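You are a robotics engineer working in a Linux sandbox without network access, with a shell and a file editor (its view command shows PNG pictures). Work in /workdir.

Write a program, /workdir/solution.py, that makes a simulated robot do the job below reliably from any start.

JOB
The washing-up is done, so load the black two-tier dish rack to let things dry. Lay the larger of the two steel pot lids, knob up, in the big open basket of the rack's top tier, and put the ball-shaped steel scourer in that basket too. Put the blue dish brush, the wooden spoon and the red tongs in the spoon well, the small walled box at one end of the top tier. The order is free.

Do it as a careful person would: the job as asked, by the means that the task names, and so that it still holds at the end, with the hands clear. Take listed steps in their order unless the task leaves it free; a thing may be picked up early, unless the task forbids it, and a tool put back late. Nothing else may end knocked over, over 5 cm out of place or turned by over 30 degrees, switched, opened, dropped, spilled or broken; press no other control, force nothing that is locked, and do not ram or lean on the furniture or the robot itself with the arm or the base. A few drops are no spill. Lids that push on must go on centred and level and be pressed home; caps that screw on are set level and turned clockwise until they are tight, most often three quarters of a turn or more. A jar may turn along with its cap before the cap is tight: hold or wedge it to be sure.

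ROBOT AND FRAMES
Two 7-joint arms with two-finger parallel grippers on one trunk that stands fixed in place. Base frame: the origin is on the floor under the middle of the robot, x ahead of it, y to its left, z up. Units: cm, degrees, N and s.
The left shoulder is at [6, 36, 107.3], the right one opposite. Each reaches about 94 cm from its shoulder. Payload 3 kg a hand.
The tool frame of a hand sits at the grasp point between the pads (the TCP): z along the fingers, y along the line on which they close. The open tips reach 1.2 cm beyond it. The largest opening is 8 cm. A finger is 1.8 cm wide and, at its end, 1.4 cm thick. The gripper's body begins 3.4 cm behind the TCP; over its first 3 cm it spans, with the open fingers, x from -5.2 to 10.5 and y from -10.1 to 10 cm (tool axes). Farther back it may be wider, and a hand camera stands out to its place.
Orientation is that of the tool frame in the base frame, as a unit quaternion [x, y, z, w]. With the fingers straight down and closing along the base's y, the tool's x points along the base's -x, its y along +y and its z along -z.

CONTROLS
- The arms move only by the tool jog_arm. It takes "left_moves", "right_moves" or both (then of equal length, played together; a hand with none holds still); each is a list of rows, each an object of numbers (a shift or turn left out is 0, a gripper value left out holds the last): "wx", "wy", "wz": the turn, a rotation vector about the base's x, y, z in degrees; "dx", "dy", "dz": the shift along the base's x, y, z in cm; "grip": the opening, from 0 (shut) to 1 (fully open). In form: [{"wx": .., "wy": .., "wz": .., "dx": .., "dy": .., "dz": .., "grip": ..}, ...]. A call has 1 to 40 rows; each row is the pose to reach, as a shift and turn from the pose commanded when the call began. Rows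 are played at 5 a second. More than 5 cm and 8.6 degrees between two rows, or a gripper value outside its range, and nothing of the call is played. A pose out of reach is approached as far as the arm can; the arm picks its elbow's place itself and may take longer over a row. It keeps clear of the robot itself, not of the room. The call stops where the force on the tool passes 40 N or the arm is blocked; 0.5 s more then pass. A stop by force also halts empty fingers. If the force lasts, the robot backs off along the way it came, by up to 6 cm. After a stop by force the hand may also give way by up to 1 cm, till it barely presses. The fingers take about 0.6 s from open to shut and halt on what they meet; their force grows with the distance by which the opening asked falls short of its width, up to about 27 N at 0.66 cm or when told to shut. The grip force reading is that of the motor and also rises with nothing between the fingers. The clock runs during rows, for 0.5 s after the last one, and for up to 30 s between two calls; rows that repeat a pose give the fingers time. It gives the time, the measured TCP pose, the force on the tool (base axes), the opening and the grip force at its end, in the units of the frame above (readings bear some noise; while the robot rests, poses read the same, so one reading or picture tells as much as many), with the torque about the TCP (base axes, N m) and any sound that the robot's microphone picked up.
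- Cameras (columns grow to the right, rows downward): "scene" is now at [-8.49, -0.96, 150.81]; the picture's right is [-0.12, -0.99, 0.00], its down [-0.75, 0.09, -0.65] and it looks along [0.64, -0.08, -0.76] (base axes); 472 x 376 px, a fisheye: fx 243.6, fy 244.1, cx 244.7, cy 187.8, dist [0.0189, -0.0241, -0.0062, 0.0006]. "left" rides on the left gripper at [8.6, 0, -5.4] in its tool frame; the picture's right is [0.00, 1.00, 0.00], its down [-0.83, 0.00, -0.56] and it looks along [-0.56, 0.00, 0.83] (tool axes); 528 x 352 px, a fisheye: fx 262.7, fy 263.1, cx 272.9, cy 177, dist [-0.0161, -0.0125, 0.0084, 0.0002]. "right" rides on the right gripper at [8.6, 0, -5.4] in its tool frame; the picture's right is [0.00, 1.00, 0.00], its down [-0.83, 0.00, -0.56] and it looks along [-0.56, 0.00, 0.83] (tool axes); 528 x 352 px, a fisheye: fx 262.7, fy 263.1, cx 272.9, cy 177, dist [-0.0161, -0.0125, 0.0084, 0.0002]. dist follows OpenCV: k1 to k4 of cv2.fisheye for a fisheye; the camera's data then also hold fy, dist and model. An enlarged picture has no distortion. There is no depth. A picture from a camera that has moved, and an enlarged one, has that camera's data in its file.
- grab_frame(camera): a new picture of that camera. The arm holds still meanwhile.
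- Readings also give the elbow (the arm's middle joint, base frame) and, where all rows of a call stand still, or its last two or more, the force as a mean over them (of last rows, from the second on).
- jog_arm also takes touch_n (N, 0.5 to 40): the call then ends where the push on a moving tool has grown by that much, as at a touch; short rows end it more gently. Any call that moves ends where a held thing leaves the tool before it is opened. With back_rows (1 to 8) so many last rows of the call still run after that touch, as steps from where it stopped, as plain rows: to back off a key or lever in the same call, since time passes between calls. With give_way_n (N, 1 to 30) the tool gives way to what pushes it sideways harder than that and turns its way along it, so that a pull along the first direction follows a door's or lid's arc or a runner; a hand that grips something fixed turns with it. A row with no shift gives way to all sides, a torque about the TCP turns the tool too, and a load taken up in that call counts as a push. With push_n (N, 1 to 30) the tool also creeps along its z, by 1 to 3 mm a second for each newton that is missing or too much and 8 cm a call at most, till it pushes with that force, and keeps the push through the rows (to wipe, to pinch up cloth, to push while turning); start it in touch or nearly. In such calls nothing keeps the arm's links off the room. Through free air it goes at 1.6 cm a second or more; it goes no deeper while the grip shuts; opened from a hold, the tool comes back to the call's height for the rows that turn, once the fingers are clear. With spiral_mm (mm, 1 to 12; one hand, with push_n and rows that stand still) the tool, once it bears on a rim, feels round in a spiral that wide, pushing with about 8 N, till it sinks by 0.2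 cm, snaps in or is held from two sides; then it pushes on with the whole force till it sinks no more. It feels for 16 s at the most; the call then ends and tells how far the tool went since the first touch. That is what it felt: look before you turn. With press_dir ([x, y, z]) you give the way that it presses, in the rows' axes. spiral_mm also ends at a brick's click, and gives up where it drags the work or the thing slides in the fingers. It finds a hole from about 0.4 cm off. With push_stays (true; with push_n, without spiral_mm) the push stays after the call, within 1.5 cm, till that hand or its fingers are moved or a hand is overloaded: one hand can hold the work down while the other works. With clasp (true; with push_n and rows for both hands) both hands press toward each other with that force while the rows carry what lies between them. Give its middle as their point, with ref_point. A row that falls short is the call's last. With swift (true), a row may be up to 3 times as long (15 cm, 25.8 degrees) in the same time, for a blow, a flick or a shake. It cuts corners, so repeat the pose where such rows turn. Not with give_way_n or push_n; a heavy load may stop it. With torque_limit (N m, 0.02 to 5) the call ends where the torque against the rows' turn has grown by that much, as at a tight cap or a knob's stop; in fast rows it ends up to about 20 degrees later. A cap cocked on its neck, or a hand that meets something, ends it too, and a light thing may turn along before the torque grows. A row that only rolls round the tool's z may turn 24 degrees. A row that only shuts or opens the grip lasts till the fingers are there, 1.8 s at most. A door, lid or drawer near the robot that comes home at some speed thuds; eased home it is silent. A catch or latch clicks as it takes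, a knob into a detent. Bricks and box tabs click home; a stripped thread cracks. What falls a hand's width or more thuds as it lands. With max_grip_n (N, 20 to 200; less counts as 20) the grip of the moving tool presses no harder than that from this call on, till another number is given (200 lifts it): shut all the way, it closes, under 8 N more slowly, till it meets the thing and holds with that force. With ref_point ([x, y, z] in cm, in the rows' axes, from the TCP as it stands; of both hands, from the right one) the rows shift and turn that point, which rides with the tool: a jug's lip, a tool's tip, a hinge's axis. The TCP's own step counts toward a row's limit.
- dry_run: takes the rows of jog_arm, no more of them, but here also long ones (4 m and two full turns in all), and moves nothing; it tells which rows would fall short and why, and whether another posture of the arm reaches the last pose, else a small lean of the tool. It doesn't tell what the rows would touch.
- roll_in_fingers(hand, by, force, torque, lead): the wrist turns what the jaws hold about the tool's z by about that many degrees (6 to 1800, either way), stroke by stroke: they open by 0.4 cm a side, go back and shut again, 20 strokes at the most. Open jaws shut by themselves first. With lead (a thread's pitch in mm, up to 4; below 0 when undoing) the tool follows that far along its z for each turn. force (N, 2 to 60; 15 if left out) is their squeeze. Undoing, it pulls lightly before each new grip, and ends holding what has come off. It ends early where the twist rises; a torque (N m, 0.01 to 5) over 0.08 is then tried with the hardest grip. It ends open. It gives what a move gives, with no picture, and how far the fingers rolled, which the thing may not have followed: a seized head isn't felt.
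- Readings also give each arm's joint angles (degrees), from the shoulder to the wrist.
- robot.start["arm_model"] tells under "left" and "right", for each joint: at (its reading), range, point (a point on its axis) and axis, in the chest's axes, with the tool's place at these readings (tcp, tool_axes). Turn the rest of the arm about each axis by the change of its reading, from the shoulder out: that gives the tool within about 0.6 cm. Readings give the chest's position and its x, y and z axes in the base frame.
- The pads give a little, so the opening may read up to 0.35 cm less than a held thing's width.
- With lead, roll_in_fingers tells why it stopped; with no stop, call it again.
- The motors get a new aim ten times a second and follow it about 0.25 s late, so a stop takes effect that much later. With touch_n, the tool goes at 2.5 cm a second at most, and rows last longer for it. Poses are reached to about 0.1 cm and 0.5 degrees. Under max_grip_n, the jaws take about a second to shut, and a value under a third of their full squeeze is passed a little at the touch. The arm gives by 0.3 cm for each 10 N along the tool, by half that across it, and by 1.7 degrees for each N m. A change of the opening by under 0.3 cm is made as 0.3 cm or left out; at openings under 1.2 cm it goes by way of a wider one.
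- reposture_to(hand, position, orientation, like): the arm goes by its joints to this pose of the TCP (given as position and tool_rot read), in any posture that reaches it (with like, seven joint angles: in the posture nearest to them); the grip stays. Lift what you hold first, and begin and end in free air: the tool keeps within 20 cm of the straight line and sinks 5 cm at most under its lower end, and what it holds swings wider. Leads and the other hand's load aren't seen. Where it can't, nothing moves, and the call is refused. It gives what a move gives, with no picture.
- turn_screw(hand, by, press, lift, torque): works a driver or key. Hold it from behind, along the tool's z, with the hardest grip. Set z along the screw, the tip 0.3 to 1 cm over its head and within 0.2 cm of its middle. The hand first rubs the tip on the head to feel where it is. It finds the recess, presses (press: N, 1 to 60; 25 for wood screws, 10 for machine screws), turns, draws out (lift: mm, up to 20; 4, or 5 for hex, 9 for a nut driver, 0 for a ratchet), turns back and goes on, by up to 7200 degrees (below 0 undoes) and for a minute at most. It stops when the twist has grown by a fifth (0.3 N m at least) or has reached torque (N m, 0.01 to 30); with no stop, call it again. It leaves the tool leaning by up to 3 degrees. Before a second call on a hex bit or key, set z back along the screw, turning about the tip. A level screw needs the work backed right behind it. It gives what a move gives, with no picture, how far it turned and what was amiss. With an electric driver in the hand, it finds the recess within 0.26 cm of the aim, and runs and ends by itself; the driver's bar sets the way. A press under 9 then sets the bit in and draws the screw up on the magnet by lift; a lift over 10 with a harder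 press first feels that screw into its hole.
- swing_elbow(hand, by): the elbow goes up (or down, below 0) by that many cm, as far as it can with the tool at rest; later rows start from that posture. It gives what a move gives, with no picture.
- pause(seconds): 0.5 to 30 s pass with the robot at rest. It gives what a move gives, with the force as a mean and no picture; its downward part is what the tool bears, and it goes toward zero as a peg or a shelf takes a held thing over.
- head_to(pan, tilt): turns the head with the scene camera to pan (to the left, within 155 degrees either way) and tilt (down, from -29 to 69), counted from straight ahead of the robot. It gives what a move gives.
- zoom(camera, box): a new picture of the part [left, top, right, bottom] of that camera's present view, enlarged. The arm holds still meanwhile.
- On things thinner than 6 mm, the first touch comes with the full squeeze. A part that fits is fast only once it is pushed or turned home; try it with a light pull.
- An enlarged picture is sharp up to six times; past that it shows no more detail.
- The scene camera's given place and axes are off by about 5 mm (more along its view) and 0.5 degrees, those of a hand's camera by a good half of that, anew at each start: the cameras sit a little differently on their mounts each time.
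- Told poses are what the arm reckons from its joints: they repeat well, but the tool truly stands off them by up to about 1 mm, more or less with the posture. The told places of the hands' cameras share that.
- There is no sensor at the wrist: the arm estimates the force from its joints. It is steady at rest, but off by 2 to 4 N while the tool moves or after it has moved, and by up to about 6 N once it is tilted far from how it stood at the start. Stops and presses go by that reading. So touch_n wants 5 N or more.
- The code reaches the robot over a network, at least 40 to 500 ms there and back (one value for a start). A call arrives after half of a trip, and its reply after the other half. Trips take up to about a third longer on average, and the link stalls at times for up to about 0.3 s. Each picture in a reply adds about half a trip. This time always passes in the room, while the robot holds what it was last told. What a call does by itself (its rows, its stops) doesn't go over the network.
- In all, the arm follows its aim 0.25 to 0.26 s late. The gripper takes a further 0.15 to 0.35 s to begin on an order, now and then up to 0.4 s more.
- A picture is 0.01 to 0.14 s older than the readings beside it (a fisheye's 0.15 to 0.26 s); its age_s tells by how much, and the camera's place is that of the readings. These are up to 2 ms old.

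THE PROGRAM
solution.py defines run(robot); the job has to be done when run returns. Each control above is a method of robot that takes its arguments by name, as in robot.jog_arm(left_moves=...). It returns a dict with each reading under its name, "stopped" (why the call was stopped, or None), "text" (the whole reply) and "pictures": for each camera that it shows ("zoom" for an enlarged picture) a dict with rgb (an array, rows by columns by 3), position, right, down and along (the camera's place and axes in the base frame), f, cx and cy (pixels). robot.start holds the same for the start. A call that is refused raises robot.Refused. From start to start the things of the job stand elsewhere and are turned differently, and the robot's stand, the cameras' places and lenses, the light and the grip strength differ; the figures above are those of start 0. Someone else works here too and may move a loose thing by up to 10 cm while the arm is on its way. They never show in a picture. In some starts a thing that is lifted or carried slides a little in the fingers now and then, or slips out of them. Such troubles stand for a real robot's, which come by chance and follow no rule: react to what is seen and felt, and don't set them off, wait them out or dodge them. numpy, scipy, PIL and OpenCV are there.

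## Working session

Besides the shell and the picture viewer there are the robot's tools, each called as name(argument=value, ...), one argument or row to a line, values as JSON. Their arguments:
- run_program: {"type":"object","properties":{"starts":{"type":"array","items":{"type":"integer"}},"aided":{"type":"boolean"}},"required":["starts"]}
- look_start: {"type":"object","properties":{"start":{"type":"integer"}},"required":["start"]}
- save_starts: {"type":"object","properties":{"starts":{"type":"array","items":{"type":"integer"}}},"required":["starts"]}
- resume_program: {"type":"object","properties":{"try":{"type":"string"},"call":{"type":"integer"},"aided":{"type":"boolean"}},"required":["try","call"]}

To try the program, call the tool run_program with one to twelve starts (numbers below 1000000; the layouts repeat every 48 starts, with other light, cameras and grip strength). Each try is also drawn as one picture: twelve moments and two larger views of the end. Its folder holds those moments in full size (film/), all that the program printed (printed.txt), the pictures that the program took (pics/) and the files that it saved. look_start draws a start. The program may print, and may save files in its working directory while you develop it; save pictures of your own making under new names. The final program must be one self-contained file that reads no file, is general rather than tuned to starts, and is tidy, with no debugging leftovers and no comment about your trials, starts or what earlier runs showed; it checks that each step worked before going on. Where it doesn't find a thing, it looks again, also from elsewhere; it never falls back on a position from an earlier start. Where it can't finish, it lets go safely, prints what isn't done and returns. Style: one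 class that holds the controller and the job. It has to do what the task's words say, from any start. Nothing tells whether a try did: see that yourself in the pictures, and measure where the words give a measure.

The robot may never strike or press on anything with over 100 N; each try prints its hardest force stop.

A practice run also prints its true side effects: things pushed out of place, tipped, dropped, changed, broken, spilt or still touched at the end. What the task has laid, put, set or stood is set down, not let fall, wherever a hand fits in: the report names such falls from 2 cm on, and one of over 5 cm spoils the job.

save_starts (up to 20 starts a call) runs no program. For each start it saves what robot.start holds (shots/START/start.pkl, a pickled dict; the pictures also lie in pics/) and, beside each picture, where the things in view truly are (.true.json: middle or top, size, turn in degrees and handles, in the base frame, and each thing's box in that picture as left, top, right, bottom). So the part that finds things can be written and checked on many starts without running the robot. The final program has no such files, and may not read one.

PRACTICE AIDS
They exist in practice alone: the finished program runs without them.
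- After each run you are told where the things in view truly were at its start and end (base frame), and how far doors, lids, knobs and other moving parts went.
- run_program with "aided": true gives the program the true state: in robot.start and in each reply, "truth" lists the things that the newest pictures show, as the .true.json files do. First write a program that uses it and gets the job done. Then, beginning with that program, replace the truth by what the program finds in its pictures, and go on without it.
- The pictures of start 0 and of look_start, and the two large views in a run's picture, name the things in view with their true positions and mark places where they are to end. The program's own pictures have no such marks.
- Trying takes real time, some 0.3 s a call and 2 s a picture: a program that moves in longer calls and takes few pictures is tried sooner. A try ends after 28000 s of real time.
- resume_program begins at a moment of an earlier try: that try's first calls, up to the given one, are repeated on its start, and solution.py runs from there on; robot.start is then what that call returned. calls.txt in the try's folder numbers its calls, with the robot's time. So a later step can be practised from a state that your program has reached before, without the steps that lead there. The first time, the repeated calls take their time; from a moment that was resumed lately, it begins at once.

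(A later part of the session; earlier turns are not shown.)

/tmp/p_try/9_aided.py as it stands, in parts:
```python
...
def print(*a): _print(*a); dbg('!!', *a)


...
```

View /workdir/m0.png

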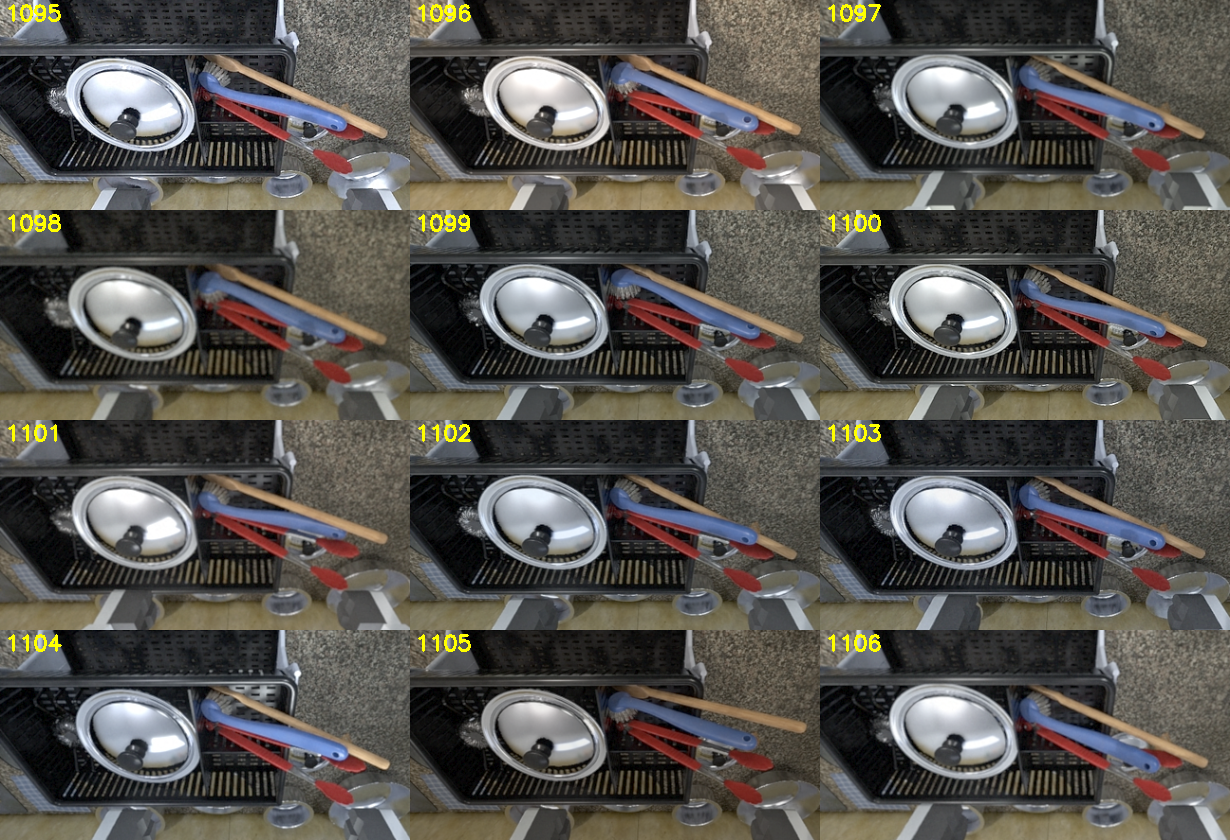

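```bash
cd /workdir && cmp solution.py runs/051_start1106/solution.py && echo SAME && python -c "import ast;ast.parse(open('solution.py').read());print('parses')" && wc -l solution.py && grep -nE "open\(|pickle|truth|np\.load|imread|imwrite|\.save\(" solution.py; grep -nE "^class |^def " solution.py
```

```text
SAME
parses
1280 solution.py
22:def unit(v):
27:def turn(axis, degrees):
31:def pose(position, rotation=np.eye(3)):
37:def shifted(T, by):
43:def carried(T, points):
51:def pointing(origin, direction):
58:def rolled(degrees):
62:def quarter_roll(T):
67:def grid(*axes):
71:def row(first, last, count):
75:def ring(radius, count, *rest):
106:def mirror(hand):
110:def link_frames(hand, joints):
126:def solve_joints(hand, goals, seeds, rounds):
148:def seed_joints(hand, goals, swivels):
161:def within_reach(hand, tools):
172:def fingertips(opening):
177:def hand_spheres(opening):
215:def leg_frame(side):
219:def on_legs(points):
224:def mirrored(points):
228:def balls(centres, radius):
232:def rim_outline(outward):
238:def well_outline(outward):
299:def middle(name):
303:def undersides(name, poses):
308:def lies_on_one_leg(name, place):
313:def laid_flat(name, place):
323:def leaning_in_well(name, roll, above_rim):
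356:def make_view(shot):
364:def hide_fingers(view, tool, opening):
373:def project(view, points):
378:def from_above(view, image, area, height, scale):
385:def blur(image, sigma):
389:def agreement(views, area, heights, scale):
409:def measure_relief(views, area, heights, scale=4):
422:def sample(view, image, points):
428:def ramp(values, none, full):
432:def tangle(light):
439:def likeness(view, name):
465:def support(views, maps, points):
472:def outline(name):
478:def nudged(T, steps, pivot):
484:def refine(rate, T, spread, pivot=np.zeros(3)):
494:def guesses(name, spots, support_there):
507:def rater(name, views, model):
522:def best_fit(rate, poses, spread, pivot=np.zeros(3)):
529:def locate(name, views, spots):
542:class DishRackJob:
1279:def run(robot):
```

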